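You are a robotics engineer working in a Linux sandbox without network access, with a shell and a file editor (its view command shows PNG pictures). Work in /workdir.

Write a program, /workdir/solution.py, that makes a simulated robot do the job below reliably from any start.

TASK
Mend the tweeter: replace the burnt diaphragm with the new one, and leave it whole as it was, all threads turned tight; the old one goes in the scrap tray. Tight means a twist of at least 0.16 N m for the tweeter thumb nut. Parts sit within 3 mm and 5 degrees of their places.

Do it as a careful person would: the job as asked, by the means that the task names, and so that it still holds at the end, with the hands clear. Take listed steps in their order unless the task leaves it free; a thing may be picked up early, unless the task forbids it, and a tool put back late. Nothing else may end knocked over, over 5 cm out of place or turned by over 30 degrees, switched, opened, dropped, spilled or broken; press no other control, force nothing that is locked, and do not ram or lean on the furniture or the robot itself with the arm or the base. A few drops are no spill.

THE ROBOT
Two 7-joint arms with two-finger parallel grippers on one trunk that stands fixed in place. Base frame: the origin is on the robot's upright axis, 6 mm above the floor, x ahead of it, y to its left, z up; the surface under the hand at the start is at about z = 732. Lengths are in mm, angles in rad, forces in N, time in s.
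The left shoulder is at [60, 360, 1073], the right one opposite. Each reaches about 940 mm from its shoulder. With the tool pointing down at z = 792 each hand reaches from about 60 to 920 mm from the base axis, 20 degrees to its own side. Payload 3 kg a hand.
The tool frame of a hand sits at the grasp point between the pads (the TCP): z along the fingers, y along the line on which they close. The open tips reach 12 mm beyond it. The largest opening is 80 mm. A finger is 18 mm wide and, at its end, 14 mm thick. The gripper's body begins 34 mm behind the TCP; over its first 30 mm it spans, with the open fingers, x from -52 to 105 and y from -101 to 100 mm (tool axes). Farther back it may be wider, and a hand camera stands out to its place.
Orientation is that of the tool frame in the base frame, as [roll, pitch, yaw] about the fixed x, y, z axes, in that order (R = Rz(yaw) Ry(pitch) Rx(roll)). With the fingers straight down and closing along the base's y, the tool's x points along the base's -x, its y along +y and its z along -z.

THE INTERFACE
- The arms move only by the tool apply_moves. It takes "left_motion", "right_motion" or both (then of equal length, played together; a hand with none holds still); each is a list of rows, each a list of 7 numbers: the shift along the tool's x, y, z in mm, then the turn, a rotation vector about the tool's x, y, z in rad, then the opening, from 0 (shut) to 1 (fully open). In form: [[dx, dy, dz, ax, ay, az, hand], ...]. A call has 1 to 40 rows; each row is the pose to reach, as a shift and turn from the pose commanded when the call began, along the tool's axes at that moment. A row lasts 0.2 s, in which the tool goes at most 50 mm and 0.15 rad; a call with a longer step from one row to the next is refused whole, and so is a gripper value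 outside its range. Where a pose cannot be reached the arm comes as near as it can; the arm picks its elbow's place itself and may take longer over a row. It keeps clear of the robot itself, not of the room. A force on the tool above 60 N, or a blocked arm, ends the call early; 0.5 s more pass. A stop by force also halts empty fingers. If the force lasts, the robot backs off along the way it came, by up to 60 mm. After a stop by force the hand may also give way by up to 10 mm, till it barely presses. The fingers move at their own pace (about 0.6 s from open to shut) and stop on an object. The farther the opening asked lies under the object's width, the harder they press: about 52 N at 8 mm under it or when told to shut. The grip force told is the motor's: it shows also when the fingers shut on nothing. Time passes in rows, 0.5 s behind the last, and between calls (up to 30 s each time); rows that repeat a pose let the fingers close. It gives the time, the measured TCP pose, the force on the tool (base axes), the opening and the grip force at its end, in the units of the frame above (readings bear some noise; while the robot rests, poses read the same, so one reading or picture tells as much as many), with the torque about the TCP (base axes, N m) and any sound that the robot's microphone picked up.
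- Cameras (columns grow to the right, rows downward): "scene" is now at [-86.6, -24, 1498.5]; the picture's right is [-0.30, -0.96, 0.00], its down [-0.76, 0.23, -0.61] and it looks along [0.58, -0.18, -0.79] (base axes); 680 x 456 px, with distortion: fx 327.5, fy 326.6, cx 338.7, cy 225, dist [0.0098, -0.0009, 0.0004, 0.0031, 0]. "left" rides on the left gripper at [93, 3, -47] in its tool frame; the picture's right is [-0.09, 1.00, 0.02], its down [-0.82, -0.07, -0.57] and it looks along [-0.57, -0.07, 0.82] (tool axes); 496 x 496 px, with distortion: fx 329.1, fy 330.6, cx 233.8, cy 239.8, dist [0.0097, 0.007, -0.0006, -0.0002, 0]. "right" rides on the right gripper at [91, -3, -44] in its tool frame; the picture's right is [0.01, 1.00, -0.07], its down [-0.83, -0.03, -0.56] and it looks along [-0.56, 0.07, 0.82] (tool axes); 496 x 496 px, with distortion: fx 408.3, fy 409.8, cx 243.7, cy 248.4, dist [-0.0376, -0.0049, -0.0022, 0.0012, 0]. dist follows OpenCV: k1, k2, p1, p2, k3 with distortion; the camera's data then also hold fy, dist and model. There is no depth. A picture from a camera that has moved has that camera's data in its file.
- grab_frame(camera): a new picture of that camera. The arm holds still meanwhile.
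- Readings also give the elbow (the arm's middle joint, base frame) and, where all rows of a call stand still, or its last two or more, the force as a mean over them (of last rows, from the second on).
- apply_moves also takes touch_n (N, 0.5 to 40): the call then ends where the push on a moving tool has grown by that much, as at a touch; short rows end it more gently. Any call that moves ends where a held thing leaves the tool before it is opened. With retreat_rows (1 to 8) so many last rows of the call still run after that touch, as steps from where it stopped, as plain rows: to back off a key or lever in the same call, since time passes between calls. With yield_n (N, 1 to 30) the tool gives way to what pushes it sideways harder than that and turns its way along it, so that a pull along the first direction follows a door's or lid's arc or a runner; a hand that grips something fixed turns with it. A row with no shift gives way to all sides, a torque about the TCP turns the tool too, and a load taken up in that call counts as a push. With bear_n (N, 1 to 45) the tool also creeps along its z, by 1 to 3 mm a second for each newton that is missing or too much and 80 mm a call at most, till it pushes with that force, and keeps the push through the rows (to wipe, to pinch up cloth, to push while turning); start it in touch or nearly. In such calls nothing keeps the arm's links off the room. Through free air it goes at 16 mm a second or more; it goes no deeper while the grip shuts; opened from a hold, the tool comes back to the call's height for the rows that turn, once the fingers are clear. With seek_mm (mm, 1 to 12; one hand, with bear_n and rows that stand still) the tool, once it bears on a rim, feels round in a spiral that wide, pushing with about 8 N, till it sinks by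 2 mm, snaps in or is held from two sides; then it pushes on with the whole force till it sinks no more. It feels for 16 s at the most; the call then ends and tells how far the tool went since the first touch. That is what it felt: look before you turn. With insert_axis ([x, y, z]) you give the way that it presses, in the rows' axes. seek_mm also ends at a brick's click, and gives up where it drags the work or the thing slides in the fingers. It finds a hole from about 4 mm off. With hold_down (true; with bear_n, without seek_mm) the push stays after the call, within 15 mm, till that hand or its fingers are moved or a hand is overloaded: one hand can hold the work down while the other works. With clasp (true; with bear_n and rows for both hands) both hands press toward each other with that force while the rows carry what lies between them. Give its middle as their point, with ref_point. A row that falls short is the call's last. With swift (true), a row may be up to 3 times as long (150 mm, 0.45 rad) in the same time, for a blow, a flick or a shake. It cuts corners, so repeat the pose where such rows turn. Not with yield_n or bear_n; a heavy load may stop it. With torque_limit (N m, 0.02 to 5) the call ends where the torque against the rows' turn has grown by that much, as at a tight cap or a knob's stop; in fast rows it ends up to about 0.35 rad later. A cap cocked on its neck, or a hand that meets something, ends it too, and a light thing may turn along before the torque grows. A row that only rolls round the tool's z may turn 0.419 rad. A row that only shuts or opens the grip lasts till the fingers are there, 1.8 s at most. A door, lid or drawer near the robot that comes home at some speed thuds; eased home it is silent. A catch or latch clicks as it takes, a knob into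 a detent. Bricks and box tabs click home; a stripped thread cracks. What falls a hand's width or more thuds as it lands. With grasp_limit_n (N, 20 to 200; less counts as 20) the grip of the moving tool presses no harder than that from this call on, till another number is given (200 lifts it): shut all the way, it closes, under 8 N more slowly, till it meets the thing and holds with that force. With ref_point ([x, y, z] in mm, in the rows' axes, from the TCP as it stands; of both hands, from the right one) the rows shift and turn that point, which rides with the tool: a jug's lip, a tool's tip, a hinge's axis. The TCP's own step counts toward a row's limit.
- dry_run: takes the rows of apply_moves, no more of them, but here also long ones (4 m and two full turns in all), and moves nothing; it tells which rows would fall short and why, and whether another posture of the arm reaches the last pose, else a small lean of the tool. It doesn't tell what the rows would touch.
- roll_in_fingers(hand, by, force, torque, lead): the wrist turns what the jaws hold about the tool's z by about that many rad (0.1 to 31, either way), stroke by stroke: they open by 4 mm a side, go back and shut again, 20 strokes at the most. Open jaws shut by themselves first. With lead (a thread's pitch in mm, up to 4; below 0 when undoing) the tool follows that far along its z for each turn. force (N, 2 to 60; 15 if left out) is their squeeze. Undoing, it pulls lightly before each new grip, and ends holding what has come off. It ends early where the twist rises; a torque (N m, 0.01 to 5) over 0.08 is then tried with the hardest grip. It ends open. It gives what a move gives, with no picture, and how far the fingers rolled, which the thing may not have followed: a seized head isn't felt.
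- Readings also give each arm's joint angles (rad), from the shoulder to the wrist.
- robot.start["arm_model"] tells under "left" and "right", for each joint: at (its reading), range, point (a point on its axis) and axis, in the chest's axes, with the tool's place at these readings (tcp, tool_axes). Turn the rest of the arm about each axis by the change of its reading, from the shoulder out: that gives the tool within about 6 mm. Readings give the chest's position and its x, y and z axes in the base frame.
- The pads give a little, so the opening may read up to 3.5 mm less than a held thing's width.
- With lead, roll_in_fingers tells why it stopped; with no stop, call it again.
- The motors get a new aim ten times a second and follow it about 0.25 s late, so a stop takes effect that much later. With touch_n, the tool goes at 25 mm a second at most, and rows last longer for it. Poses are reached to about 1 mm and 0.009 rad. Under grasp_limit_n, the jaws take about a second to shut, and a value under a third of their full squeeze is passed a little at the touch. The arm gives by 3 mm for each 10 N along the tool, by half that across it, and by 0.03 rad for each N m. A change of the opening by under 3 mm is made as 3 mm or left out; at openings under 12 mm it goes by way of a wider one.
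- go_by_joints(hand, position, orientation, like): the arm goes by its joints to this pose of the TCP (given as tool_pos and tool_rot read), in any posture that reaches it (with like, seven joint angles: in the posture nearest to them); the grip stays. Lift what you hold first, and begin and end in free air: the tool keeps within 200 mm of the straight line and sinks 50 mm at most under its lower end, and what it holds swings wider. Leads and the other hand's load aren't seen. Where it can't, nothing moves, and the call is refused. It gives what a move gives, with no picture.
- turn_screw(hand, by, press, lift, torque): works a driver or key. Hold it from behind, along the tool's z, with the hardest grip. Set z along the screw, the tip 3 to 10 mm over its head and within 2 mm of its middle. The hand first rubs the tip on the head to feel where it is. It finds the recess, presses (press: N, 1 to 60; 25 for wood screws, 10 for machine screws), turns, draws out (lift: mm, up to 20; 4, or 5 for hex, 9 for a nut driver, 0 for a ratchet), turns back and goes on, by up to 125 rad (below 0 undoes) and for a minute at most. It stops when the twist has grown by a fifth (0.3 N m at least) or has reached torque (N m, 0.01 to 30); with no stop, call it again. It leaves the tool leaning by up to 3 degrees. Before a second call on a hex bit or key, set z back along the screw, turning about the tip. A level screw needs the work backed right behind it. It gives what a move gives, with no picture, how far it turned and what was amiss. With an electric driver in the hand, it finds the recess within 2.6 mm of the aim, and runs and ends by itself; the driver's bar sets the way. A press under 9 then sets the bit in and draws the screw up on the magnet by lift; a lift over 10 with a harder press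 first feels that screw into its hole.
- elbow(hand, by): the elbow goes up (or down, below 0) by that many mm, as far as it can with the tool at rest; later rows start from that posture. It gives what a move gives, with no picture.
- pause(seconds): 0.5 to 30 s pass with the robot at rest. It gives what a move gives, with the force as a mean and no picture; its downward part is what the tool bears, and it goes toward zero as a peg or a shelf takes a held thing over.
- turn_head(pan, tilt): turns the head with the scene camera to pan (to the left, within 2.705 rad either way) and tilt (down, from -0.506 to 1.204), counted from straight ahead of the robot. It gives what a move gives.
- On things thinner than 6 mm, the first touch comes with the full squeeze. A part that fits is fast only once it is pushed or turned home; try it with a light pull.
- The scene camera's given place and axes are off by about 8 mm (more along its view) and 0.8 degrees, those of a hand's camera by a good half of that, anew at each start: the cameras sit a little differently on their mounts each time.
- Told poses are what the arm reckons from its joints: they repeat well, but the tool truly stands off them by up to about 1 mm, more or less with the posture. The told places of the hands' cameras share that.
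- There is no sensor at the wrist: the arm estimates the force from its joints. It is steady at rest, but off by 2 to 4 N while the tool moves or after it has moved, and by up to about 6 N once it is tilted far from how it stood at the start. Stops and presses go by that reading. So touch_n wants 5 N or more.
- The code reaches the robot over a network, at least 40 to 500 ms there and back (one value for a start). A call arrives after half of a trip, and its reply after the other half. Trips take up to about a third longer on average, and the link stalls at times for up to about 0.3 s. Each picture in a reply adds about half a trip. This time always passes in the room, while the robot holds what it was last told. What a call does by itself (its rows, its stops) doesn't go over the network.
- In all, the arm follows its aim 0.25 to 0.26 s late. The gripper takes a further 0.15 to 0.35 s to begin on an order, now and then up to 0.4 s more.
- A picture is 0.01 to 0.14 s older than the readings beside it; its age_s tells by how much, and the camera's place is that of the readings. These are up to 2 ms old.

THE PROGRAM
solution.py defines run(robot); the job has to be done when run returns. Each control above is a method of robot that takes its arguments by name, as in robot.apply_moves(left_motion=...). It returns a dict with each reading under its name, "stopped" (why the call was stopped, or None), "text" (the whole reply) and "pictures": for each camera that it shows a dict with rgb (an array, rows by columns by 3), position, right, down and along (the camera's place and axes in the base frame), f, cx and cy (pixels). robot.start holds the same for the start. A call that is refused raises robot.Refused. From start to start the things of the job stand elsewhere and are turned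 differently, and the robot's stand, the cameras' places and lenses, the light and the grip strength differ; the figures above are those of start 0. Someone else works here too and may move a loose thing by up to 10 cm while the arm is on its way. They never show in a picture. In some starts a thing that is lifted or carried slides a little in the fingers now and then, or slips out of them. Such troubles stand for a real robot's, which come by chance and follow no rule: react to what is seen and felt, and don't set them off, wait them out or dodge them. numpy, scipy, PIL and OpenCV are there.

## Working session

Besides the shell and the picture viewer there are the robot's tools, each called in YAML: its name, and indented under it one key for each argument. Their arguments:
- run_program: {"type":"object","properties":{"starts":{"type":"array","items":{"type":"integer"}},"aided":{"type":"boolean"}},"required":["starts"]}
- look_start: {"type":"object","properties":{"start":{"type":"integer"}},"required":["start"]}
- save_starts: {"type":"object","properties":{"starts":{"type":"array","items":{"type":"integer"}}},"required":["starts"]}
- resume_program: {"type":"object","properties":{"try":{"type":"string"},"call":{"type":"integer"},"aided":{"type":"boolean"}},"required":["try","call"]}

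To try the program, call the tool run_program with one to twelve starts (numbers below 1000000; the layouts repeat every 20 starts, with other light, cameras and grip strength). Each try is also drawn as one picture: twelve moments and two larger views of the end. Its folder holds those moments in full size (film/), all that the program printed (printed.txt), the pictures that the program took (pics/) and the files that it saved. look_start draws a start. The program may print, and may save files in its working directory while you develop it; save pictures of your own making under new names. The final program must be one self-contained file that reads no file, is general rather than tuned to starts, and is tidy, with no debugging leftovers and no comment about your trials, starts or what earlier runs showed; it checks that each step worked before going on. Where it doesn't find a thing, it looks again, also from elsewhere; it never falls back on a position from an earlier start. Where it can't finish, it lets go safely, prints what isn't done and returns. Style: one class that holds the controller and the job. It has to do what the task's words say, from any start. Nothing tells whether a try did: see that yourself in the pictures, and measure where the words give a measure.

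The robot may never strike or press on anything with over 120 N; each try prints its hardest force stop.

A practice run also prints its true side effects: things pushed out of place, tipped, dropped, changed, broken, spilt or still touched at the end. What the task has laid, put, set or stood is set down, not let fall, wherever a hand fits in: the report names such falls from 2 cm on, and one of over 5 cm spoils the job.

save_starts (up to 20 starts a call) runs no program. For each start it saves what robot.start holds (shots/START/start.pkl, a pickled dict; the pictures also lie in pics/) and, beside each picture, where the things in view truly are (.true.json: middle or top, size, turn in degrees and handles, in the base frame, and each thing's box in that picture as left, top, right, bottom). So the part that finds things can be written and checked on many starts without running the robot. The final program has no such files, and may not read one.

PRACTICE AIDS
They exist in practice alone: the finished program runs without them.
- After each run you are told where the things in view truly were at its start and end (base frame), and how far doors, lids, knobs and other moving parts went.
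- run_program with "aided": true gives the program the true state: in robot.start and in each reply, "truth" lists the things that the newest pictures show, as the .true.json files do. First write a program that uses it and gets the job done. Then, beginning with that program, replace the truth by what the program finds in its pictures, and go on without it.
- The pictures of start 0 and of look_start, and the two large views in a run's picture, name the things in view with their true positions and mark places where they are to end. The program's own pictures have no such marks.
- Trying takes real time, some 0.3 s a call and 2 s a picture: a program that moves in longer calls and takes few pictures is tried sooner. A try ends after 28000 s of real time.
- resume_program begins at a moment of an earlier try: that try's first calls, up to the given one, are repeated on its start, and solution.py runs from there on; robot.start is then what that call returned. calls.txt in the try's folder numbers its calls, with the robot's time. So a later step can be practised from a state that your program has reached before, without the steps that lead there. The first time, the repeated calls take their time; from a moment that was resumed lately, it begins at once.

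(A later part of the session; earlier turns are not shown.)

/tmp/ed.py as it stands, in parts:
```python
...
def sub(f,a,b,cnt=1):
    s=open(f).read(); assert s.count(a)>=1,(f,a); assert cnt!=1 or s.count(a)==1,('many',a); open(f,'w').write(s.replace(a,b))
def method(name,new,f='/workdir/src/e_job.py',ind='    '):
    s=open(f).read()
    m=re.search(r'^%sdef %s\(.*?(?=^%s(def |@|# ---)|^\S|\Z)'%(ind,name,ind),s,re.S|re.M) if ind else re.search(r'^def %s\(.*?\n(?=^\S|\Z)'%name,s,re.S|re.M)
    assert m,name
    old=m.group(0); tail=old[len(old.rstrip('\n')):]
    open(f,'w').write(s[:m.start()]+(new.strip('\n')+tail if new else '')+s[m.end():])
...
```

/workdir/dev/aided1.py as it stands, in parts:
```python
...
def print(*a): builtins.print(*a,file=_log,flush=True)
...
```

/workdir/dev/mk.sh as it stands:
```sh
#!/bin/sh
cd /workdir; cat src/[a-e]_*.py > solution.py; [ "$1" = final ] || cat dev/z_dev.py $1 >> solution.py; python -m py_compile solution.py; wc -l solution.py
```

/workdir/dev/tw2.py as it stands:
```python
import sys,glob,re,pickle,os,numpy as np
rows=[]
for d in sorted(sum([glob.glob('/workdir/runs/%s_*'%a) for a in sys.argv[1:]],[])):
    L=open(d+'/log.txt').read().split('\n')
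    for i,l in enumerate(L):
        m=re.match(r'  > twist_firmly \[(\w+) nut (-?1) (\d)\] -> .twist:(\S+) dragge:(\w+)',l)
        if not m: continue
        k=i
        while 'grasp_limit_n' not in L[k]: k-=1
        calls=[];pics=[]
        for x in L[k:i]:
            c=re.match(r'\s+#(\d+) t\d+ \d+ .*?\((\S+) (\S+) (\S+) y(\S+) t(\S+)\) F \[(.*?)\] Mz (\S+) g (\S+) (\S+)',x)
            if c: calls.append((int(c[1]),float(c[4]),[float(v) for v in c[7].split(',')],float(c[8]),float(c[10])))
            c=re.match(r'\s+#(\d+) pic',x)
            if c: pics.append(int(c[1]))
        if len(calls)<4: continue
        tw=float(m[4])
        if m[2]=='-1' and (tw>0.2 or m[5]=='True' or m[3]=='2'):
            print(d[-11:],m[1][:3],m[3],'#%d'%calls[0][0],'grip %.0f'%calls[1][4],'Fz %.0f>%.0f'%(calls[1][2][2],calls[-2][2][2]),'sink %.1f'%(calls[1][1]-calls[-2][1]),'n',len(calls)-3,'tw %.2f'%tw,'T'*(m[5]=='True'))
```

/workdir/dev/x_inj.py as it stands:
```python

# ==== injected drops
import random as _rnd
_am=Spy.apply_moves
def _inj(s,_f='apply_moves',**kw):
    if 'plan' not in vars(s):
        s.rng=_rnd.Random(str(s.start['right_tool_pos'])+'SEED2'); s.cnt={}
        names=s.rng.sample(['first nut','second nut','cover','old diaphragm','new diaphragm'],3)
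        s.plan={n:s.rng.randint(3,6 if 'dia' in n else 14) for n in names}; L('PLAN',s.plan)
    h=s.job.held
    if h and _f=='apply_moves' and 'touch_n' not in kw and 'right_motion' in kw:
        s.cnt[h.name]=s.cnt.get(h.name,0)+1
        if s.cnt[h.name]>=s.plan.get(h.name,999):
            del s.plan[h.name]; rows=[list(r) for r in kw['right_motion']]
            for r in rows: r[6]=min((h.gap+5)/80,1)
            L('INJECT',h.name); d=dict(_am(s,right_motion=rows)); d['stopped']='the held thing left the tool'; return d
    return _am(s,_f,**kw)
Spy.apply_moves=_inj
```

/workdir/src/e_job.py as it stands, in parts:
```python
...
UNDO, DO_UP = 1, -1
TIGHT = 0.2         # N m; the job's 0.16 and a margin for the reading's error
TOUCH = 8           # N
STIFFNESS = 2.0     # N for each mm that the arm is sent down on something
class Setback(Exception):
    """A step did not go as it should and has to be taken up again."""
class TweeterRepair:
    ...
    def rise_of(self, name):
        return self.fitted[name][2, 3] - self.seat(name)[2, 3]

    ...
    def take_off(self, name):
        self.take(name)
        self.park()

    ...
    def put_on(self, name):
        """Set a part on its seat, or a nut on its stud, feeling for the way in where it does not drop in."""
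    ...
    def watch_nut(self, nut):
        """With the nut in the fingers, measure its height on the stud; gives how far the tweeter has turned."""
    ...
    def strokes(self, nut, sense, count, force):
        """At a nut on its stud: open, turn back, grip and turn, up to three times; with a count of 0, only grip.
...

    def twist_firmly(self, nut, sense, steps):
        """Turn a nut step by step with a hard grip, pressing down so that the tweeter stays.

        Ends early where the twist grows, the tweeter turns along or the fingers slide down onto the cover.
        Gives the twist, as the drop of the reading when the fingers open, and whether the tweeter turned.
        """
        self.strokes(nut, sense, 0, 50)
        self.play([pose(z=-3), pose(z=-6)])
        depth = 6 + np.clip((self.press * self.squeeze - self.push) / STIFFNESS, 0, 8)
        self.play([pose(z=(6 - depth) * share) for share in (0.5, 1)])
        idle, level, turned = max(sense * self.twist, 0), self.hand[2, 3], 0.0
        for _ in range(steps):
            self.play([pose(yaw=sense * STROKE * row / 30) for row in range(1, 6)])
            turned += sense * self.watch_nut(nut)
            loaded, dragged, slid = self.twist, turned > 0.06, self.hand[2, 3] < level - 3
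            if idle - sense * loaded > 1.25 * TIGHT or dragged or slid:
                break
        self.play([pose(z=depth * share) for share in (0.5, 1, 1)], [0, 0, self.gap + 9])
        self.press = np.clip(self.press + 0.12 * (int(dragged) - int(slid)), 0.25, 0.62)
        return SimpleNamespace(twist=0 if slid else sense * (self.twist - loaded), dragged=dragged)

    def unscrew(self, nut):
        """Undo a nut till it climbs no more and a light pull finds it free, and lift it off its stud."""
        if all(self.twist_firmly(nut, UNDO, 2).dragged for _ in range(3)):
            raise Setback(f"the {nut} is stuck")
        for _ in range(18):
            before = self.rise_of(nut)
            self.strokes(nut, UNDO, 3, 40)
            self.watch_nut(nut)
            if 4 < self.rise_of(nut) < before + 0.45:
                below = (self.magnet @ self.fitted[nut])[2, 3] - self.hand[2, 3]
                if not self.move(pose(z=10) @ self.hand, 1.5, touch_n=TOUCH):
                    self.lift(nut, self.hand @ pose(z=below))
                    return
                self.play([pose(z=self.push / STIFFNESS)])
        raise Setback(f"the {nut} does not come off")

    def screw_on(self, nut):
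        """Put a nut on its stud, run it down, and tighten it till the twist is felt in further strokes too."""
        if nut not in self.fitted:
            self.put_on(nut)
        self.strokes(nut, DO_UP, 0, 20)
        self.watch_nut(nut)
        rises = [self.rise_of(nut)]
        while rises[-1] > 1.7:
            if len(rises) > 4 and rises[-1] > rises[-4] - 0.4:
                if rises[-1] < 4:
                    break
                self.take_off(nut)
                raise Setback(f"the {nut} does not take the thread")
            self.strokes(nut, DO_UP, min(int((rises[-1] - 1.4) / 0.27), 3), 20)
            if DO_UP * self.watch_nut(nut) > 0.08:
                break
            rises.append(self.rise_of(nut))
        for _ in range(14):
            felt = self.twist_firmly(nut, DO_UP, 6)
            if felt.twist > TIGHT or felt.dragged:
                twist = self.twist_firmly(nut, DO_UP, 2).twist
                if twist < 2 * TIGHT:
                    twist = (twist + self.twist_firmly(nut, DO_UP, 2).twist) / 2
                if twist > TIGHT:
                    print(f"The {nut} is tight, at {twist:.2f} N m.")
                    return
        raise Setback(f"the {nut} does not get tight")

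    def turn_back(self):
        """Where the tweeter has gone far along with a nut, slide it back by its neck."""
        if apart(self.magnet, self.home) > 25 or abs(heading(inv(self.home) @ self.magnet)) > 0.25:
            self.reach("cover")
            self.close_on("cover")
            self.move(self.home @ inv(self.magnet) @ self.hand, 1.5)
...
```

```bash
cd /workdir/dev && python tw2.py 027 | grep start108; for r in 025 027 028; do python tw2.py $r | awk '{g[$1]=$6; if($3==2){s[$1]+=$14;n[$1]++}} END{for(k in g) printf "%s g%d tw%.2f; ",substr(k,length(k)-2),g[k],s[k]/n[k]}'; echo; done; grep -h "grasp_limit_n': 200" ../runs/02[0-5]_*/log.txt | grep -o " g [0-9.]* [0-9.]*" | awk '{print int($3/5)*5}' | sort -n | uniq -c | tr '\n' ';'
```

```text
27_start108 fir 6 #393 grip 48 Fz 8>22 sink 0.4 n 2 tw 0.23 
27_start108 fir 2 #399 grip 48 Fz 9>24 sink 0.2 n 2 tw 0.32 T
27_start108 fir 2 #405 grip 48 Fz 8>21 sink 0.5 n 2 tw 0.42 T
27_start108 sec 6 #530 grip 48 Fz 8>21 sink 0.7 n 2 tw 0.39 
27_start108 sec 2 #536 grip 48 Fz 9>18 sink 0.9 n 2 tw 0.19 
27_start108 sec 2 #542 grip 48 Fz 7>21 sink 0.2 n 2 tw 0.16 
27_start108 sec 6 #548 grip 48 Fz 11>19 sink 1.5 n 2 tw 0.22 
27_start108 sec 2 #554 grip 47 Fz 9>18 sink 0.5 n 2 tw 0.22 
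27_start108 sec 2 #560 grip 47 Fz 8>21 sink 0.8 n 2 tw 0.21 
117 g34 tw0.35; 100 g53 tw0.42; t84 g67 tw0.45; 101 g49 tw0.45; 111 g35 tw0.40; t87 g64 tw0.19; 113 g66 tw0.17; 104 g59 tw0.41; 105 g57 tw0.43; 115 g42 tw0.21; 
110 g44 tw0.29; 102 g40 tw0.34; 112 g46 tw0.44; 103 g46 tw0.25; 114 g43 tw0.32; 106 g40 tw0.36; t99 g33 tw0.31; 116 g52 tw0.34; 107 g40 tw0.28; 108 g47 tw0.25; 118 g46 tw0.30; 109 g55 tw0.64; 
120 g44 tw0.39; 130 g35 tw0.44; 121 g46 tw0.47; 131 g53 tw0.31; 133 g52 tw0.22; 124 g42 tw0.21; 134 g45 tw0.45; 125 g46 tw0.31; 135 g51 tw0.28; 127 g48 tw0.52; 137 g45 tw0.36; 139 g48 tw0.39; 
     27 30;     13 35;     17 40;     19 45;     17 50;     31 55;     26 60;     36 65;
```

```bash
cd /workdir/dev && python - <<'E'
exec(open('ed.py').read())
sub(J,"TIGHT = 0.2         # N m; the job's 0.16 and a margin for the reading's error\n","TIGHT = 0.16        # N m\n")
sub(J,"def twist_firmly(self, nut, sense, steps):","def twist_firmly(self, nut, sense, steps, force):")
sub(J,"self.strokes(nut, sense, 0, 50)","self.strokes(nut, sense, 0, force)")
sub(J,"1.25 * TIGHT","1.5 * TIGHT")
sub(J,"self.twist_firmly(nut, UNDO, 2).dragged","self.twist_firmly(nut, UNDO, 2, 200).dragged")
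method('screw_on','''
    def screw_on(self, nut):
        """Put a nut on its stud, run it down with a light grip till it is nearly home, and tighten it."""
        if nut not in self.fitted:
            self.put_on(nut)
        self.strokes(nut, DO_UP, 0, 20)
        self.watch_nut(nut)
        rises = [self.rise_of(nut)]
        while rises[-1] > 1.7:
            if len(rises) > 4 and rises[-1] > rises[-4] - 0.4:
                if rises[-1] < 4:
                    break
                self.take_off(nut)
                raise Setback(f"the {nut} does not take the thread")
            self.strokes(nut, DO_UP, min(int((rises[-1] - 1.4) / 0.27), 3), 20)
            if DO_UP * self.watch_nut(nut) > 0.08:
                break
            rises.append(self.rise_of(nut))
        self.tighten(nut)

    def tighten(self, nut):
        """Turn a nut home.  One reading of the twist is rough, so several in a row must add up to a clear surplus."""
        twists = []
        for _ in range(30):
            twists.append(self.twist_firmly(nut, DO_UP, 2 if twists else 6, 50 + 3 * len(twists)).twist)
            surplus = sum(twists) - TIGHT * len(twists)
            if surplus > 0.35 and len(twists) > 1:
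                print(f"The {nut} is tight, at {np.mean(twists):.2f} N m.")
                return
            if surplus < 0:
                twists = []
        raise Setback(f"the {nut} does not get tight")
''')
E
cd .. && sed -i 's/SEED2/SEED3/' dev/x_inj.py && dev/mk.sh dev/x_inj.py && python dev/lint.py | grep -v "unused local"; grep -n TIGHT src/e_job.py
```

```text
1467 solution.py
unused globals {'run'}
unknown self. set() unused methods {'__init__', 'run'}
long []
61:TIGHT = 0.16        # N m
751:            if idle - sense * loaded > 1.5 * TIGHT or dragged or slid:
797:            surplus = sum(twists) - TIGHT * len(twists)
```

```bash
cd /workdir && dev/mk.sh && grep -c INJECT solution.py
```

```text
1449 solution.py
0
```

run_program:
  starts: [108,135,122,123,126,128,129,132,136,138,147,153]
  aided: true

```text
start 108: the program ran to its end; ended at 1014 s after 577 calls; force stops 0; side effects: none; picture: runs/029_start108/film.png
truly, at the start (base frame, mm): horn tweeter magnet middle [654.0, 18.0, 771.0], turned -72.0 degrees; throat cover middle [654.0, 18.0, 802.0], turned -72.0 degrees; new diaphragm middle [455.0, -117.0, 750.0], turned -149.0 degrees; tweeter thumb nut middle [640.0, 61.0, 801.0], turned 71.0 degrees; tweeter thumb nut middle [668.0, -26.0, 800.0], turned -72.0 degrees; scrap top [638.0, -161.0, 746.0], turned 175.0 degrees; scrap tray middle [638.0, -161.0, 753.0], turned 175.0 degrees; yellow plug middle [574.0, 249.0, 749.0], turned -88.0 degrees; yellow plug middle [550.0, 285.0, 749.0], turned -100.0 degrees; leaflet middle [861.0, -152.0, 885.0], turned -89.0 degrees; yellow patch lead middle [469.0, 262.0, 745.0]; green plug middle [557.0, 318.0, 749.0], turned -97.0 degrees; level meter middle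 [749.0, 235.0, 770.0], turned -90.0 degrees; green patch lead middle [457.0, 351.0, 745.0]; green plug middle [545.0, 391.0, 749.0], turned -86.0 degrees; orange plug middle [568.0, 444.0, 750.0], turned -93.0 degrees
truly, at the end (base frame, mm): horn tweeter magnet middle [654.0, 31.0, 771.0], turned -84.0 degrees; throat cover middle [653.0, 32.0, 802.0], turned -83.0 degrees; new diaphragm middle [653.0, 31.0, 787.0], turned -68.0 degrees; tweeter thumb nut middle [648.0, 77.0, 800.0], turned -35.0 degrees; tweeter thumb nut middle [659.0, -14.0, 800.0], turned 92.0 degrees; burnt diaphragm middle [635.0, -164.0, 754.0], turned -141.0 degrees; scrap top [638.0, -161.0, 746.0], turned 175.0 degrees; scrap tray middle [638.0, -161.0, 753.0], turned 175.0 degrees; level meter middle [749.0, 235.0, 770.0], turned -90.0 degrees; leaflet middle [861.0, -152.0, 885.0], turned -89.0 degrees; yellow plug middle [574.0, 249.0, 749.0], turned -88.0 degrees; yellow plug middle [550.0, 285.0, 749.0], turned -100.0 degrees; green patch lead middle [457.0, 351.0, 745.0]; yellow patch lead middle [469.0, 262.0, 745.0]; green plug middle [545.0, 391.0, 749.0], turned -86.0 degrees; green plug middle [557.0, 318.0, 749.0], turned -97.0 degrees
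Trying again, as the new diaphragm is no longer where it was.
The first nut is tight, at 0.34 N m.
The second nut is tight, at 0.37 N m.
The tweeter is mended.

start 135: the program ran to its end; ended at 1182 s after 573 calls; force stops 0; side effects: none; picture: runs/029_start135/film.png
truly, at the start (base frame, mm): horn tweeter magnet middle [652.0, -3.0, 760.0], turned -138.0 degrees; throat cover middle [652.0, -3.0, 793.0], turned -138.0 degrees; new diaphragm middle [630.0, -410.0, 739.0], turned -156.0 degrees; tweeter thumb nut middle [687.0, 28.0, 791.0], turned -138.0 degrees; tweeter thumb nut middle [617.0, -35.0, 792.0], turned -9.0 degrees; burnt diaphragm middle [652.0, -3.0, 777.0], turned -138.0 degrees; scrap top [730.0, -258.0, 735.0], turned -130.0 degrees; yellow plug middle [659.0, 191.0, 737.0], turned -142.0 degrees; level meter middle [793.0, 196.0, 757.0], turned -108.0 degrees; green plug middle [659.0, 287.0, 737.0], turned -60.0 degrees; yellow patch lead middle [605.0, 285.0, 735.0]; yellow plug middle [706.0, 289.0, 737.0], turned -120.0 degrees; green patch lead middle [571.0, 295.0, 734.0]; scrap tray middle [730.0, -258.0, 742.0], turned -130.0 degrees; green plug middle [655.0, 360.0, 737.0], turned -64.0 degrees; dummy load middle [782.0, 383.0, 757.0], turned -88.0 degrees
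truly, at the end (base frame, mm): horn tweeter magnet middle [657.0, -1.0, 760.0], turned -138.0 degrees; throat cover middle [658.0, -1.0, 793.0], turned -138.0 degrees; new diaphragm middle [657.0, -1.0, 777.0], turned -38.0 degrees; tweeter thumb nut middle [692.0, 31.0, 791.0], turned 134.0 degrees; tweeter thumb nut middle [621.0, -32.0, 791.0], turned 106.0 degrees; burnt diaphragm middle [727.0, -261.0, 743.0], turned -87.0 degrees; scrap top [730.0, -258.0, 735.0], turned -130.0 degrees; yellow plug middle [659.0, 191.0, 737.0], turned -142.0 degrees; level meter middle [793.0, 196.0, 757.0], turned -108.0 degrees; scrap tray middle [730.0, -258.0, 742.0], turned -130.0 degrees; leaflet middle [978.0, -55.0, 855.0], turned -89.0 degrees; green plug middle [659.0, 287.0, 737.0], turned -60.0 degrees; yellow patch lead middle [605.0, 285.0, 735.0]; yellow plug middle [706.0, 289.0, 737.0], turned -120.0 degrees; green patch lead middle [571.0, 295.0, 734.0]; orange plug middle [634.0, 422.0, 738.0], turned -112.0 degrees
The first nut is tight, at 0.28 N m.
The second nut is tight, at 0.37 N m.
The tweeter is mended.

start 122: the program ran to its end; ended at 1127 s after 524 calls; force stops 0; side effects: none; picture: runs/029_start122/film.png
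truly, at the start (base frame, mm): horn tweeter magnet middle [421.0, -80.0, 770.0], turned -41.0 degrees; throat cover middle [421.0, -80.0, 803.0], turned -41.0 degrees; new diaphragm middle [420.0, -264.0, 748.0], turned 72.0 degrees; tweeter thumb nut middle [384.0, -49.0, 801.0], turned -41.0 degrees; tweeter thumb nut middle [457.0, -112.0, 801.0], turned -41.0 degrees; scrap top [556.0, -256.0, 743.0], turned -130.0 degrees; leaflet middle [773.0, -48.0, 867.0], turned -79.0 degrees; scrap tray middle [556.0, -256.0, 750.0], turned -130.0 degrees; level meter middle [613.0, 261.0, 766.0], turned -77.0 degrees; yellow plug middle [456.0, 274.0, 746.0], turned -157.0 degrees; yellow plug middle [496.0, 318.0, 747.0], turned -140.0 degrees
truly, at the end (base frame, mm): horn tweeter magnet middle [421.0, -81.0, 770.0], turned -43.0 degrees; throat cover middle [421.0, -81.0, 803.0], turned -42.0 degrees; new diaphragm middle [421.0, -80.0, 787.0], turned 165.0 degrees; tweeter thumb nut middle [385.0, -49.0, 801.0], turned 106.0 degrees; tweeter thumb nut middle [456.0, -114.0, 801.0], turned 125.0 degrees; burnt diaphragm middle [557.0, -256.0, 752.0], turned -173.0 degrees; scrap top [556.0, -256.0, 743.0], turned -130.0 degrees; scrap tray middle [556.0, -256.0, 750.0], turned -130.0 degrees; yellow patch lead middle [412.0, 360.0, 746.0]; green patch lead middle [425.0, 344.0, 743.0]; orange plug middle [432.0, 463.0, 747.0], turned -67.0 degrees; green plug middle [489.0, 403.0, 746.0], turned -48.0 degrees; green plug middle [505.0, 399.0, 746.0], turned -48.0 degrees; yellow plug middle [496.0, 318.0, 747.0], turned -140.0 degrees; yellow plug middle [456.0, 274.0, 746.0], turned -157.0 degrees; leaflet middle [773.0, -48.0, 867.0], turned -79.0 degrees
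The first nut is tight, at 0.34 N m.
The second nut is tight, at 0.26 N m.
The tweeter is mended.

start 123: the program ran to its end; ended at 1069 s after 534 calls; force stops 0; side effects: none; picture: runs/029_start123/film.png
truly, at the start (base frame, mm): horn tweeter magnet middle [384.0, -124.0, 767.0], turned -106.0 degrees; throat cover middle [384.0, -124.0, 796.0], turned -106.0 degrees; new diaphragm middle [541.0, -208.0, 749.0], turned 13.0 degrees; tweeter thumb nut middle [396.0, -84.0, 795.0], turned -163.0 degrees; tweeter thumb nut middle [373.0, -164.0, 795.0], turned 51.0 degrees; scrap top [519.0, -399.0, 745.0], turned 137.0 degrees; yellow plug middle [566.0, 82.0, 747.0], turned -64.0 degrees; yellow patch lead middle [463.0, 57.0, 744.0]; level meter middle [669.0, 57.0, 766.0], turned -62.0 degrees; yellow plug middle [496.0, 149.0, 747.0], turned -28.0 degrees; scrap tray middle [519.0, -399.0, 752.0], turned 137.0 degrees; green plug middle [580.0, 219.0, 747.0], turned -110.0 degrees; green patch lead middle [498.0, 269.0, 744.0]; dummy load middle [679.0, 282.0, 766.0], turned -96.0 degrees; green plug middle [595.0, 296.0, 747.0], turned -82.0 degrees; orange plug middle [546.0, 313.0, 748.0], turned -57.0 degrees
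truly, at the end (base frame, mm): horn tweeter magnet middle [381.0, -114.0, 767.0], turned -97.0 degrees; throat cover middle [381.0, -114.0, 796.0], turned -96.0 degrees; new diaphragm middle [380.0, -114.0, 782.0], turned 36.0 degrees; tweeter thumb nut middle [386.0, -72.0, 794.0], turned -166.0 degrees; tweeter thumb nut middle [376.0, -155.0, 794.0], turned -52.0 degrees; burnt diaphragm middle [517.0, -401.0, 753.0], turned -179.0 degrees; scrap top [519.0, -399.0, 745.0], turned 137.0 degrees; yellow patch lead middle [463.0, 57.0, 744.0]; yellow plug middle [566.0, 82.0, 747.0], turned -64.0 degrees; yellow plug middle [496.0, 149.0, 747.0], turned -28.0 degrees; blue plug middle [532.0, 471.0, 748.0], turned -71.0 degrees; orange plug middle [546.0, 313.0, 748.0], turned -57.0 degrees; green patch lead middle [498.0, 269.0, 744.0]; scrap tray middle [519.0, -399.0, 752.0], turned 137.0 degrees; level meter middle [669.0, 57.0, 766.0], turned -62.0 degrees; green plug middle [595.0, 296.0, 747.0], turned -82.0 degrees
The first nut is tight, at 0.55 N m.
The second nut is tight, at 0.36 N m.
The tweeter is mended.

start 126: the program ran to its end; ended at 1004 s after 506 calls; force stops 0; side effects: none; picture: runs/029_start126/film.png
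truly, at the start (base frame, mm): horn tweeter magnet middle [600.0, 12.0, 771.0], turned -26.0 degrees; throat cover middle [600.0, 12.0, 804.0], turned -26.0 degrees; new diaphragm middle [518.0, -257.0, 749.0], turned 51.0 degrees; tweeter thumb nut middle [556.0, 33.0, 803.0], turned 169.0 degrees; tweeter thumb nut middle [644.0, -9.0, 803.0], turned -100.0 degrees; burnt diaphragm middle [600.0, 12.0, 788.0], turned -26.0 degrees; scrap top [638.0, -224.0, 745.0], turned 121.0 degrees; scrap tray middle [638.0, -224.0, 752.0], turned 121.0 degrees; level meter middle [715.0, 208.0, 765.0], turned -60.0 degrees; yellow plug middle [586.0, 156.0, 747.0], turned -133.0 degrees; yellow plug middle [615.0, 235.0, 747.0], turned -124.0 degrees; green plug middle [620.0, 318.0, 747.0], turned -49.0 degrees; yellow patch lead middle [524.0, 244.0, 744.0]; leaflet middle [930.0, -181.0, 875.0], turned -93.0 degrees; green patch lead middle [532.0, 307.0, 746.0]; dummy load middle [717.0, 399.0, 765.0], turned -89.0 degrees
truly, at the end (base frame, mm): horn tweeter magnet middle [606.0, 18.0, 771.0], turned -38.0 degrees; throat cover middle [607.0, 17.0, 804.0], turned -38.0 degrees; new diaphragm middle [607.0, 18.0, 788.0], turned -62.0 degrees; tweeter thumb nut middle [568.0, 48.0, 802.0], turned 165.0 degrees; tweeter thumb nut middle [644.0, -12.0, 802.0], turned -112.0 degrees; burnt diaphragm middle [636.0, -224.0, 753.0], turned -103.0 degrees; scrap top [638.0, -224.0, 745.0], turned 121.0 degrees; yellow plug middle [586.0, 156.0, 747.0], turned -133.0 degrees; level meter middle [715.0, 208.0, 765.0], turned -60.0 degrees; yellow plug middle [615.0, 235.0, 747.0], turned -124.0 degrees; yellow patch lead middle [524.0, 244.0, 744.0]; scrap tray middle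 [638.0, -224.0, 752.0], turned 121.0 degrees; green plug middle [620.0, 318.0, 747.0], turned -49.0 degrees; green patch lead middle [532.0, 307.0, 746.0]; orange plug middle [578.0, 414.0, 748.0], turned -57.0 degrees; green plug middle [593.0, 395.0, 747.0], turned -48.0 degrees
Trying again, as the new diaphragm slipped from the fingers.
The first nut is tight, at 0.28 N m.
The second nut is tight, at 0.36 N m.
The tweeter is mended.

start 128: the program ran to its end; ended at 966 s after 506 calls; force stops 0; side effects: none; picture: runs/029_start128/film.png
truly, at the start (base frame, mm): horn tweeter magnet middle [654.0, 18.0, 771.0], turned -72.0 degrees; throat cover middle [654.0, 18.0, 802.0], turned -72.0 degrees; new diaphragm middle [455.0, -117.0, 750.0], turned -149.0 degrees; tweeter thumb nut middle [640.0, 61.0, 801.0], turned 71.0 degrees; tweeter thumb nut middle [668.0, -26.0, 800.0], turned -72.0 degrees; scrap top [638.0, -161.0, 746.0], turned 175.0 degrees; scrap tray middle [638.0, -161.0, 753.0], turned 175.0 degrees; leaflet middle [861.0, -152.0, 885.0], turned -89.0 degrees; yellow plug middle [572.0, 249.0, 749.0], turned -87.0 degrees; yellow plug middle [550.0, 285.0, 749.0], turned -100.0 degrees; green plug middle [557.0, 318.0, 749.0], turned -97.0 degrees; yellow patch lead middle [468.0, 262.0, 745.0]; level meter middle [749.0, 235.0, 770.0], turned -90.0 degrees; green plug middle [545.0, 392.0, 749.0], turned -86.0 degrees; green patch lead middle [457.0, 352.0, 745.0]; dummy load middle [696.0, 428.0, 770.0], turned -88.0 degrees
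truly, at the end (base frame, mm): horn tweeter magnet middle [645.0, 20.0, 771.0], turned -84.0 degrees; throat cover middle [645.0, 19.0, 802.0], turned -84.0 degrees; new diaphragm middle [646.0, 19.0, 787.0], turned -130.0 degrees; tweeter thumb nut middle [641.0, 66.0, 800.0], turned -57.0 degrees; tweeter thumb nut middle [650.0, -26.0, 800.0], turned -27.0 degrees; burnt diaphragm middle [636.0, -165.0, 754.0], turned -136.0 degrees; scrap top [639.0, -161.0, 746.0], turned 176.0 degrees; scrap tray middle [639.0, -161.0, 753.0], turned 176.0 degrees; leaflet middle [861.0, -152.0, 885.0], turned -89.0 degrees; level meter middle [749.0, 235.0, 770.0], turned -90.0 degrees; yellow plug middle [572.0, 249.0, 749.0], turned -87.0 degrees; green patch lead middle [457.0, 352.0, 745.0]; yellow plug middle [550.0, 285.0, 749.0], turned -100.0 degrees; green plug middle [545.0, 392.0, 749.0], turned -86.0 degrees; yellow patch lead middle [468.0, 262.0, 745.0]; green plug middle [557.0, 318.0, 749.0], turned -97.0 degrees
The first nut is tight, at 0.35 N m.
The second nut is tight, at 0.32 N m.
The tweeter is mended.

start 129: the program ran to its end; ended at 916 s after 523 calls; force stops 0; side effects: none; picture: runs/029_start129/film.png
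truly, at the start (base frame, mm): horn tweeter magnet middle [428.0, -190.0, 759.0], turned -84.0 degrees; throat cover middle [428.0, -190.0, 790.0], turned -84.0 degrees; new diaphragm middle [521.0, -19.0, 738.0], turned -40.0 degrees; tweeter thumb nut middle [423.0, -145.0, 788.0], turned -84.0 degrees; tweeter thumb nut middle [433.0, -235.0, 789.0], turned -143.0 degrees; scrap top [579.0, -180.0, 734.0], turned 110.0 degrees; yellow plug middle [422.0, 249.0, 737.0], turned -151.0 degrees; yellow plug middle [511.0, 302.0, 737.0], turned -128.0 degrees; level meter middle [636.0, 280.0, 757.0], turned -77.0 degrees; green plug middle [460.0, 322.0, 737.0], turned -100.0 degrees; scrap tray middle [579.0, -180.0, 742.0], turned 110.0 degrees; yellow patch lead middle [402.0, 340.0, 735.0]; green patch lead middle [358.0, 357.0, 733.0]; green plug middle [441.0, 390.0, 737.0], turned -87.0 degrees; leaflet middle [811.0, -132.0, 869.0], turned -88.0 degrees
truly, at the end (base frame, mm): horn tweeter magnet middle [433.0, -192.0, 759.0], turned -87.0 degrees; throat cover middle [433.0, -192.0, 790.0], turned -87.0 degrees; new diaphragm middle [432.0, -192.0, 775.0], turned -22.0 degrees; tweeter thumb nut middle [430.0, -147.0, 788.0], turned -71.0 degrees; tweeter thumb nut middle [435.0, -238.0, 788.0], turned -64.0 degrees; burnt diaphragm middle [580.0, -180.0, 743.0], turned -115.0 degrees; scrap top [579.0, -180.0, 734.0], turned 110.0 degrees; scrap tray middle [579.0, -180.0, 742.0], turned 110.0 degrees; green plug middle [441.0, 390.0, 737.0], turned -87.0 degrees; yellow patch lead middle [402.0, 340.0, 735.0]; green patch lead middle [358.0, 357.0, 733.0]; orange plug middle [431.0, 460.0, 738.0], turned -61.0 degrees; green plug middle [460.0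, 322.0, 737.0], turned -100.0 degrees; yellow plug middle [422.0, 249.0, 737.0], turned -151.0 degrees; yellow plug middle [511.0, 302.0, 737.0], turned -128.0 degrees; dummy load middle [573.0, 456.0, 757.0], turned -83.0 degrees
The first nut is tight, at 0.36 N m.
The second nut is tight, at 0.26 N m.
The tweeter is mended.

start 132: the program ran to its end; ended at 996 s after 509 calls; force stops 0; side effects: none; picture: runs/029_start132/film.png
truly, at the start (base frame, mm): horn tweeter magnet middle [526.0, -47.0, 763.0], turned -67.0 degrees; throat cover middle [526.0, -47.0, 794.0], turned -67.0 degrees; new diaphragm middle [382.0, -96.0, 743.0], turned -1.0 degrees; tweeter thumb nut middle [509.0, -6.0, 793.0], turned 130.0 degrees; tweeter thumb nut middle [543.0, -88.0, 792.0], turned 131.0 degrees; scrap top [543.0, -210.0, 739.0], turned -135.0 degrees; level meter middle [650.0, 224.0, 763.0], turned -123.0 degrees; scrap tray middle [543.0, -210.0, 746.0], turned -135.0 degrees; yellow plug middle [476.0, 249.0, 742.0], turned -91.0 degrees; yellow plug middle [485.0, 304.0, 742.0], turned -94.0 degrees; green plug middle [486.0, 330.0, 742.0], turned -85.0 degrees; green plug middle [489.0, 354.0, 742.0], turned -101.0 degrees; dummy load middle [597.0, 432.0, 763.0], turned -85.0 degrees; yellow patch lead middle [387.0, 282.0, 739.0]; green patch lead middle [395.0, 346.0, 739.0]; orange plug middle [473.0, 466.0, 743.0], turned -78.0 degrees
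truly, at the end (base frame, mm): horn tweeter magnet middle [531.0, -39.0, 763.0], turned -71.0 degrees; throat cover middle [530.0, -39.0, 794.0], turned -72.0 degrees; new diaphragm middle [531.0, -39.0, 779.0], turned 34.0 degrees; tweeter thumb nut middle [516.0, 3.0, 792.0], turned -171.0 degrees; tweeter thumb nut middle [545.0, -81.0, 792.0], turned 116.0 degrees; burnt diaphragm middle [543.0, -215.0, 747.0], turned -91.0 degrees; scrap top [543.0, -210.0, 739.0], turned -135.0 degrees; scrap tray middle [543.0, -210.0, 746.0], turned -135.0 degrees; leaflet middle [857.0, -98.0, 878.0], turned -84.0 degrees; level meter middle [650.0, 224.0, 763.0], turned -123.0 degrees; green patch lead middle [395.0, 346.0, 739.0]; green plug middle [489.0, 354.0, 742.0], turned -101.0 degrees; green plug middle [486.0, 330.0, 742.0], turned -85.0 degrees; orange plug middle [473.0, 466.0, 743.0], turned -78.0 degrees; yellow plug middle [476.0, 249.0, 742.0], turned -91.0 degrees; yellow patch lead middle [387.0, 282.0, 739.0]
The first nut is tight, at 0.32 N m.
The second nut is tight, at 0.35 N m.
The tweeter is mended.

start 136: the program ran to its end; ended at 1038 s after 604 calls; force stops 0; side effects: none; picture: runs/029_start136/film.png
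truly, at the start (base frame, mm): horn tweeter magnet middle [685.0, -35.0, 766.0], turned -130.0 degrees; throat cover middle [685.0, -35.0, 798.0], turned -130.0 degrees; new diaphragm middle [555.0, -246.0, 745.0], turned 14.0 degrees; tweeter thumb nut middle [715.0, 1.0, 797.0], turned -39.0 degrees; tweeter thumb nut middle [655.0, -70.0, 796.0], turned -130.0 degrees; scrap top [676.0, -356.0, 741.0], turned -143.0 degrees; yellow patch lead middle [630.0, 170.0, 740.0]; yellow plug middle [723.0, 125.0, 744.0], turned -100.0 degrees; yellow plug middle [723.0, 198.0, 744.0], turned -92.0 degrees; green patch lead middle [606.0, 305.0, 740.0]; green plug middle [707.0, 260.0, 744.0], turned -98.0 degrees; level meter middle [837.0, 159.0, 764.0], turned -78.0 degrees; scrap tray middle [676.0, -356.0, 748.0], turned -143.0 degrees; green plug middle [685.0, 372.0, 744.0], turned -73.0 degrees; orange plug middle [656.0, 432.0, 745.0], turned -145.0 degrees; dummy load middle [810.0, 357.0, 764.0], turned -93.0 degrees
truly, at the end (base frame, mm): horn tweeter magnet middle [685.0, -35.0, 766.0], turned -131.0 degrees; throat cover middle [685.0, -35.0, 798.0], turned -131.0 degrees; new diaphragm middle [685.0, -36.0, 783.0], turned 4.0 degrees; tweeter thumb nut middle [715.0, 0.0, 796.0], turned -140.0 degrees; tweeter thumb nut middle [655.0, -71.0, 796.0], turned -46.0 degrees; burnt diaphragm middle [677.0, -355.0, 749.0], turned -99.0 degrees; scrap top [676.0, -356.0, 741.0], turned -143.0 degrees; yellow plug middle [723.0, 125.0, 744.0], turned -100.0 degrees; yellow patch lead middle [630.0, 170.0, 740.0]; level meter middle [837.0, 159.0, 764.0], turned -78.0 degrees; leaflet middle [909.0, -224.0, 877.0], turned -91.0 degrees; yellow plug middle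 [723.0, 198.0, 744.0], turned -92.0 degrees; green plug middle [707.0, 260.0, 744.0], turned -98.0 degrees; scrap tray middle [676.0, -356.0, 748.0], turned -143.0 degrees; green patch lead middle [606.0, 305.0, 740.0]; orange plug middle [656.0, 432.0, 745.0], turned -145.0 degrees
The first nut is tight, at 0.27 N m.
The second nut is tight, at 0.35 N m.
The tweeter is mended.

start 138: the program ran to its end; ended at 1306 s after 706 calls; force stops 0; side effects: none; picture: runs/029_start138/film.png
truly, at the start (base frame, mm): horn tweeter magnet middle [629.0, -18.0, 772.0], turned -81.0 degrees; throat cover middle [629.0, -18.0, 802.0], turned -81.0 degrees; new diaphragm middle [460.0, -364.0, 753.0], turned 105.0 degrees; tweeter thumb nut middle [622.0, 25.0, 800.0], turned -81.0 degrees; tweeter thumb nut middle [635.0, -61.0, 801.0], turned 66.0 degrees; burnt diaphragm middle [629.0, -18.0, 788.0], turned -81.0 degrees; scrap top [679.0, -264.0, 749.0], turned -85.0 degrees; level meter middle [748.0, 166.0, 770.0], turned -86.0 degrees; yellow plug middle [610.0, 185.0, 751.0], turned -82.0 degrees; green plug middle [666.0, 292.0, 751.0], turned -61.0 degrees; yellow plug middle [575.0, 120.0, 751.0], turned -123.0 degrees; green patch lead middle [574.0, 277.0, 748.0]; green plug middle [652.0, 321.0, 751.0], turned -88.0 degrees; yellow patch lead middle [514.0, 189.0, 748.0]; scrap tray middle [679.0, -264.0, 756.0], turned -85.0 degrees; dummy load middle [751.0, 357.0, 770.0], turned -92.0 degrees
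truly, at the end (base frame, mm): horn tweeter magnet middle [651.0, -13.0, 772.0], turned -55.0 degrees; throat cover middle [651.0, -13.0, 802.0], turned -56.0 degrees; new diaphragm middle [460.0, -364.0, 753.0], turned 105.0 degrees; tweeter thumb nut middle [626.0, 22.0, 805.0], turned 3.0 degrees; tweeter thumb nut middle [728.0, -135.0, 760.0], turned -143.0 degrees; burnt diaphragm middle [651.0, -12.0, 788.0], turned -53.0 degrees; scrap top [679.0, -264.0, 749.0], turned -85.0 degrees; yellow plug middle [575.0, 120.0, 751.0], turned -123.0 degrees; yellow plug middle [610.0, 185.0, 751.0], turned -82.0 degrees; level meter middle [748.0, 166.0, 770.0], turned -86.0 degrees; yellow patch lead middle [514.0, 189.0, 748.0]; green patch lead middle [574.0, 277.0, 748.0]; green plug middle [666.0, 292.0, 751.0], turned -61.0 degrees; scrap tray middle [679.0, -264.0, 756.0], turned -85.0 degrees; green plug middle [652.0, 321.0, 751.0], turned -88.0 degrees; orange plug middle [604.0, 405.0, 752.0], turned -140.0 degrees
Trying again, as the first nut slipped from the fingers.
Trying again, as the first nut slipped from the fingers.
Trying again, as the first nut slipped from the fingers.
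Trying again, as the second nut slipped from the fingers.
Trying again, as the second nut is on its stud.
Trying again, as the second nut is stuck.
Trying again, as the second nut is stuck.
Trying again, as the second nut is stuck.
Trying again, as the second nut is stuck.
Trying again, as the second nut is stuck.
Trying again, as the second nut is stuck.
Trying again, as the second nut is stuck.
Trying again, as the second nut is stuck.
Gave up, as the second nut is stuck. Not done: take off the second nut, take off the cover, scrap the old diaphragm, put on the new diaphragm, put on the cover, screw the first nut tight, screw the second nut tight, check the tweeter.

start 147: the program ran to its end; ended at 955 s after 518 calls; force stops 0; side effects: none; picture: runs/029_start147/film.png
truly, at the start (base frame, mm): horn tweeter magnet middle [523.0, -145.0, 771.0], turned -123.0 degrees; throat cover middle [523.0, -145.0, 800.0], turned -123.0 degrees; new diaphragm middle [687.0, -74.0, 752.0], turned 129.0 degrees; tweeter thumb nut middle [546.0, -109.0, 798.0], turned -123.0 degrees; tweeter thumb nut middle [500.0, -180.0, 798.0], turned 51.0 degrees; scrap top [708.0, -277.0, 748.0], turned -145.0 degrees; yellow patch lead middle [525.0, 132.0, 748.0]; yellow plug middle [588.0, 184.0, 752.0], turned -38.0 degrees; yellow plug middle [618.0, 161.0, 751.0], turned -76.0 degrees; green patch lead middle [529.0, 269.0, 748.0]; green plug middle [617.0, 244.0, 751.0], turned -89.0 degrees; green plug middle [624.0, 271.0, 751.0], turned -102.0 degrees; scrap tray middle [708.0, -277.0, 755.0], turned -145.0 degrees; level meter middle [777.0, 151.0, 771.0], turned -68.0 degrees; orange plug middle [580.0, 370.0, 752.0], turned -66.0 degrees
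truly, at the end (base frame, mm): horn tweeter magnet middle [527.0, -140.0, 771.0], turned -132.0 degrees; throat cover middle [527.0, -140.0, 800.0], turned -132.0 degrees; new diaphragm middle [526.0, -140.0, 786.0], turned 118.0 degrees; tweeter thumb nut middle [555.0, -109.0, 798.0], turned -137.0 degrees; tweeter thumb nut middle [499.0, -172.0, 798.0], turned 36.0 degrees; burnt diaphragm middle [708.0, -279.0, 756.0], turned -99.0 degrees; scrap top [708.0, -277.0, 748.0], turned -145.0 degrees; scrap tray middle [708.0, -277.0, 755.0], turned -145.0 degrees; yellow patch lead middle [525.0, 132.0, 748.0]; orange plug middle [580.0, 370.0, 752.0], turned -66.0 degrees; green patch lead middle [529.0, 269.0, 748.0]; yellow plug middle [618.0, 161.0, 751.0], turned -76.0 degrees; yellow plug middle [588.0, 184.0, 752.0], turned -38.0 degrees; blue plug middle [576.0, 525.0, 752.0], turned -57.0 degrees; green plug middle [624.0, 271.0, 751.0], turned -102.0 degrees; green plug middle [617.0, 244.0, 751.0], turned -89.0 degrees
The first nut is tight, at 0.38 N m.
The second nut is tight, at 0.38 N m.
The tweeter is mended.

start 153: the program ran to its end; ended at 1017 s after 497 calls; force stops 0; side effects: none; picture: runs/029_start153/film.png
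truly, at the start (base frame, mm): horn tweeter magnet middle [539.0, -63.0, 759.0], turned -107.0 degrees; throat cover middle [539.0, -63.0, 788.0], turned -107.0 degrees; new diaphragm middle [586.0, -425.0, 740.0], turned 174.0 degrees; tweeter thumb nut middle [551.0, -22.0, 786.0], turned -107.0 degrees; tweeter thumb nut middle [527.0, -104.0, 786.0], turned -107.0 degrees; burnt diaphragm middle [539.0, -63.0, 774.0], turned -107.0 degrees; scrap top [688.0, -193.0, 736.0], turned -105.0 degrees; yellow patch lead middle [517.0, 183.0, 735.0]; yellow plug middle [611.0, 151.0, 739.0], turned -87.0 degrees; yellow plug middle [606.0, 232.0, 739.0], turned -82.0 degrees; level meter middle [729.0, 169.0, 758.0], turned -108.0 degrees; green plug middle [605.0, 281.0, 739.0], turned -91.0 degrees; green patch lead middle [514.0, 311.0, 735.0]; green plug middle [607.0, 337.0, 739.0], turned -91.0 degrees; orange plug middle [567.0, 399.0, 740.0], turned -65.0 degrees; scrap tray middle [688.0, -193.0, 743.0], turned -105.0 degrees
truly, at the end (base frame, mm): horn tweeter magnet middle [539.0, -62.0, 759.0], turned -110.0 degrees; throat cover middle [538.0, -62.0, 788.0], turned -111.0 degrees; new diaphragm middle [538.0, -62.0, 774.0], turned -41.0 degrees; tweeter thumb nut middle [554.0, -22.0, 786.0], turned -119.0 degrees; tweeter thumb nut middle [524.0, -101.0, 786.0], turned -25.0 degrees; burnt diaphragm middle [687.0, -192.0, 744.0], turned -149.0 degrees; scrap top [688.0, -193.0, 736.0], turned -105.0 degrees; scrap tray middle [688.0, -193.0, 743.0], turned -105.0 degrees; yellow plug middle [611.0, 151.0, 739.0], turned -87.0 degrees; yellow patch lead middle [517.0, 183.0, 735.0]; level meter middle [729.0, 169.0, 758.0], turned -108.0 degrees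; yellow plug middle [606.0, 232.0, 739.0], turned -82.0 degrees; green patch lead middle [514.0, 311.0, 735.0]; orange plug middle [567.0, 399.0, 740.0], turned -65.0 degrees; green plug middle [607.0, 337.0, 739.0], turned -91.0 degrees; green plug middle [605.0, 281.0, 739.0], turned -91.0 degrees
The first nut is tight, at 0.36 N m.
The second nut is tight, at 0.45 N m.
The tweeter is mended.
```

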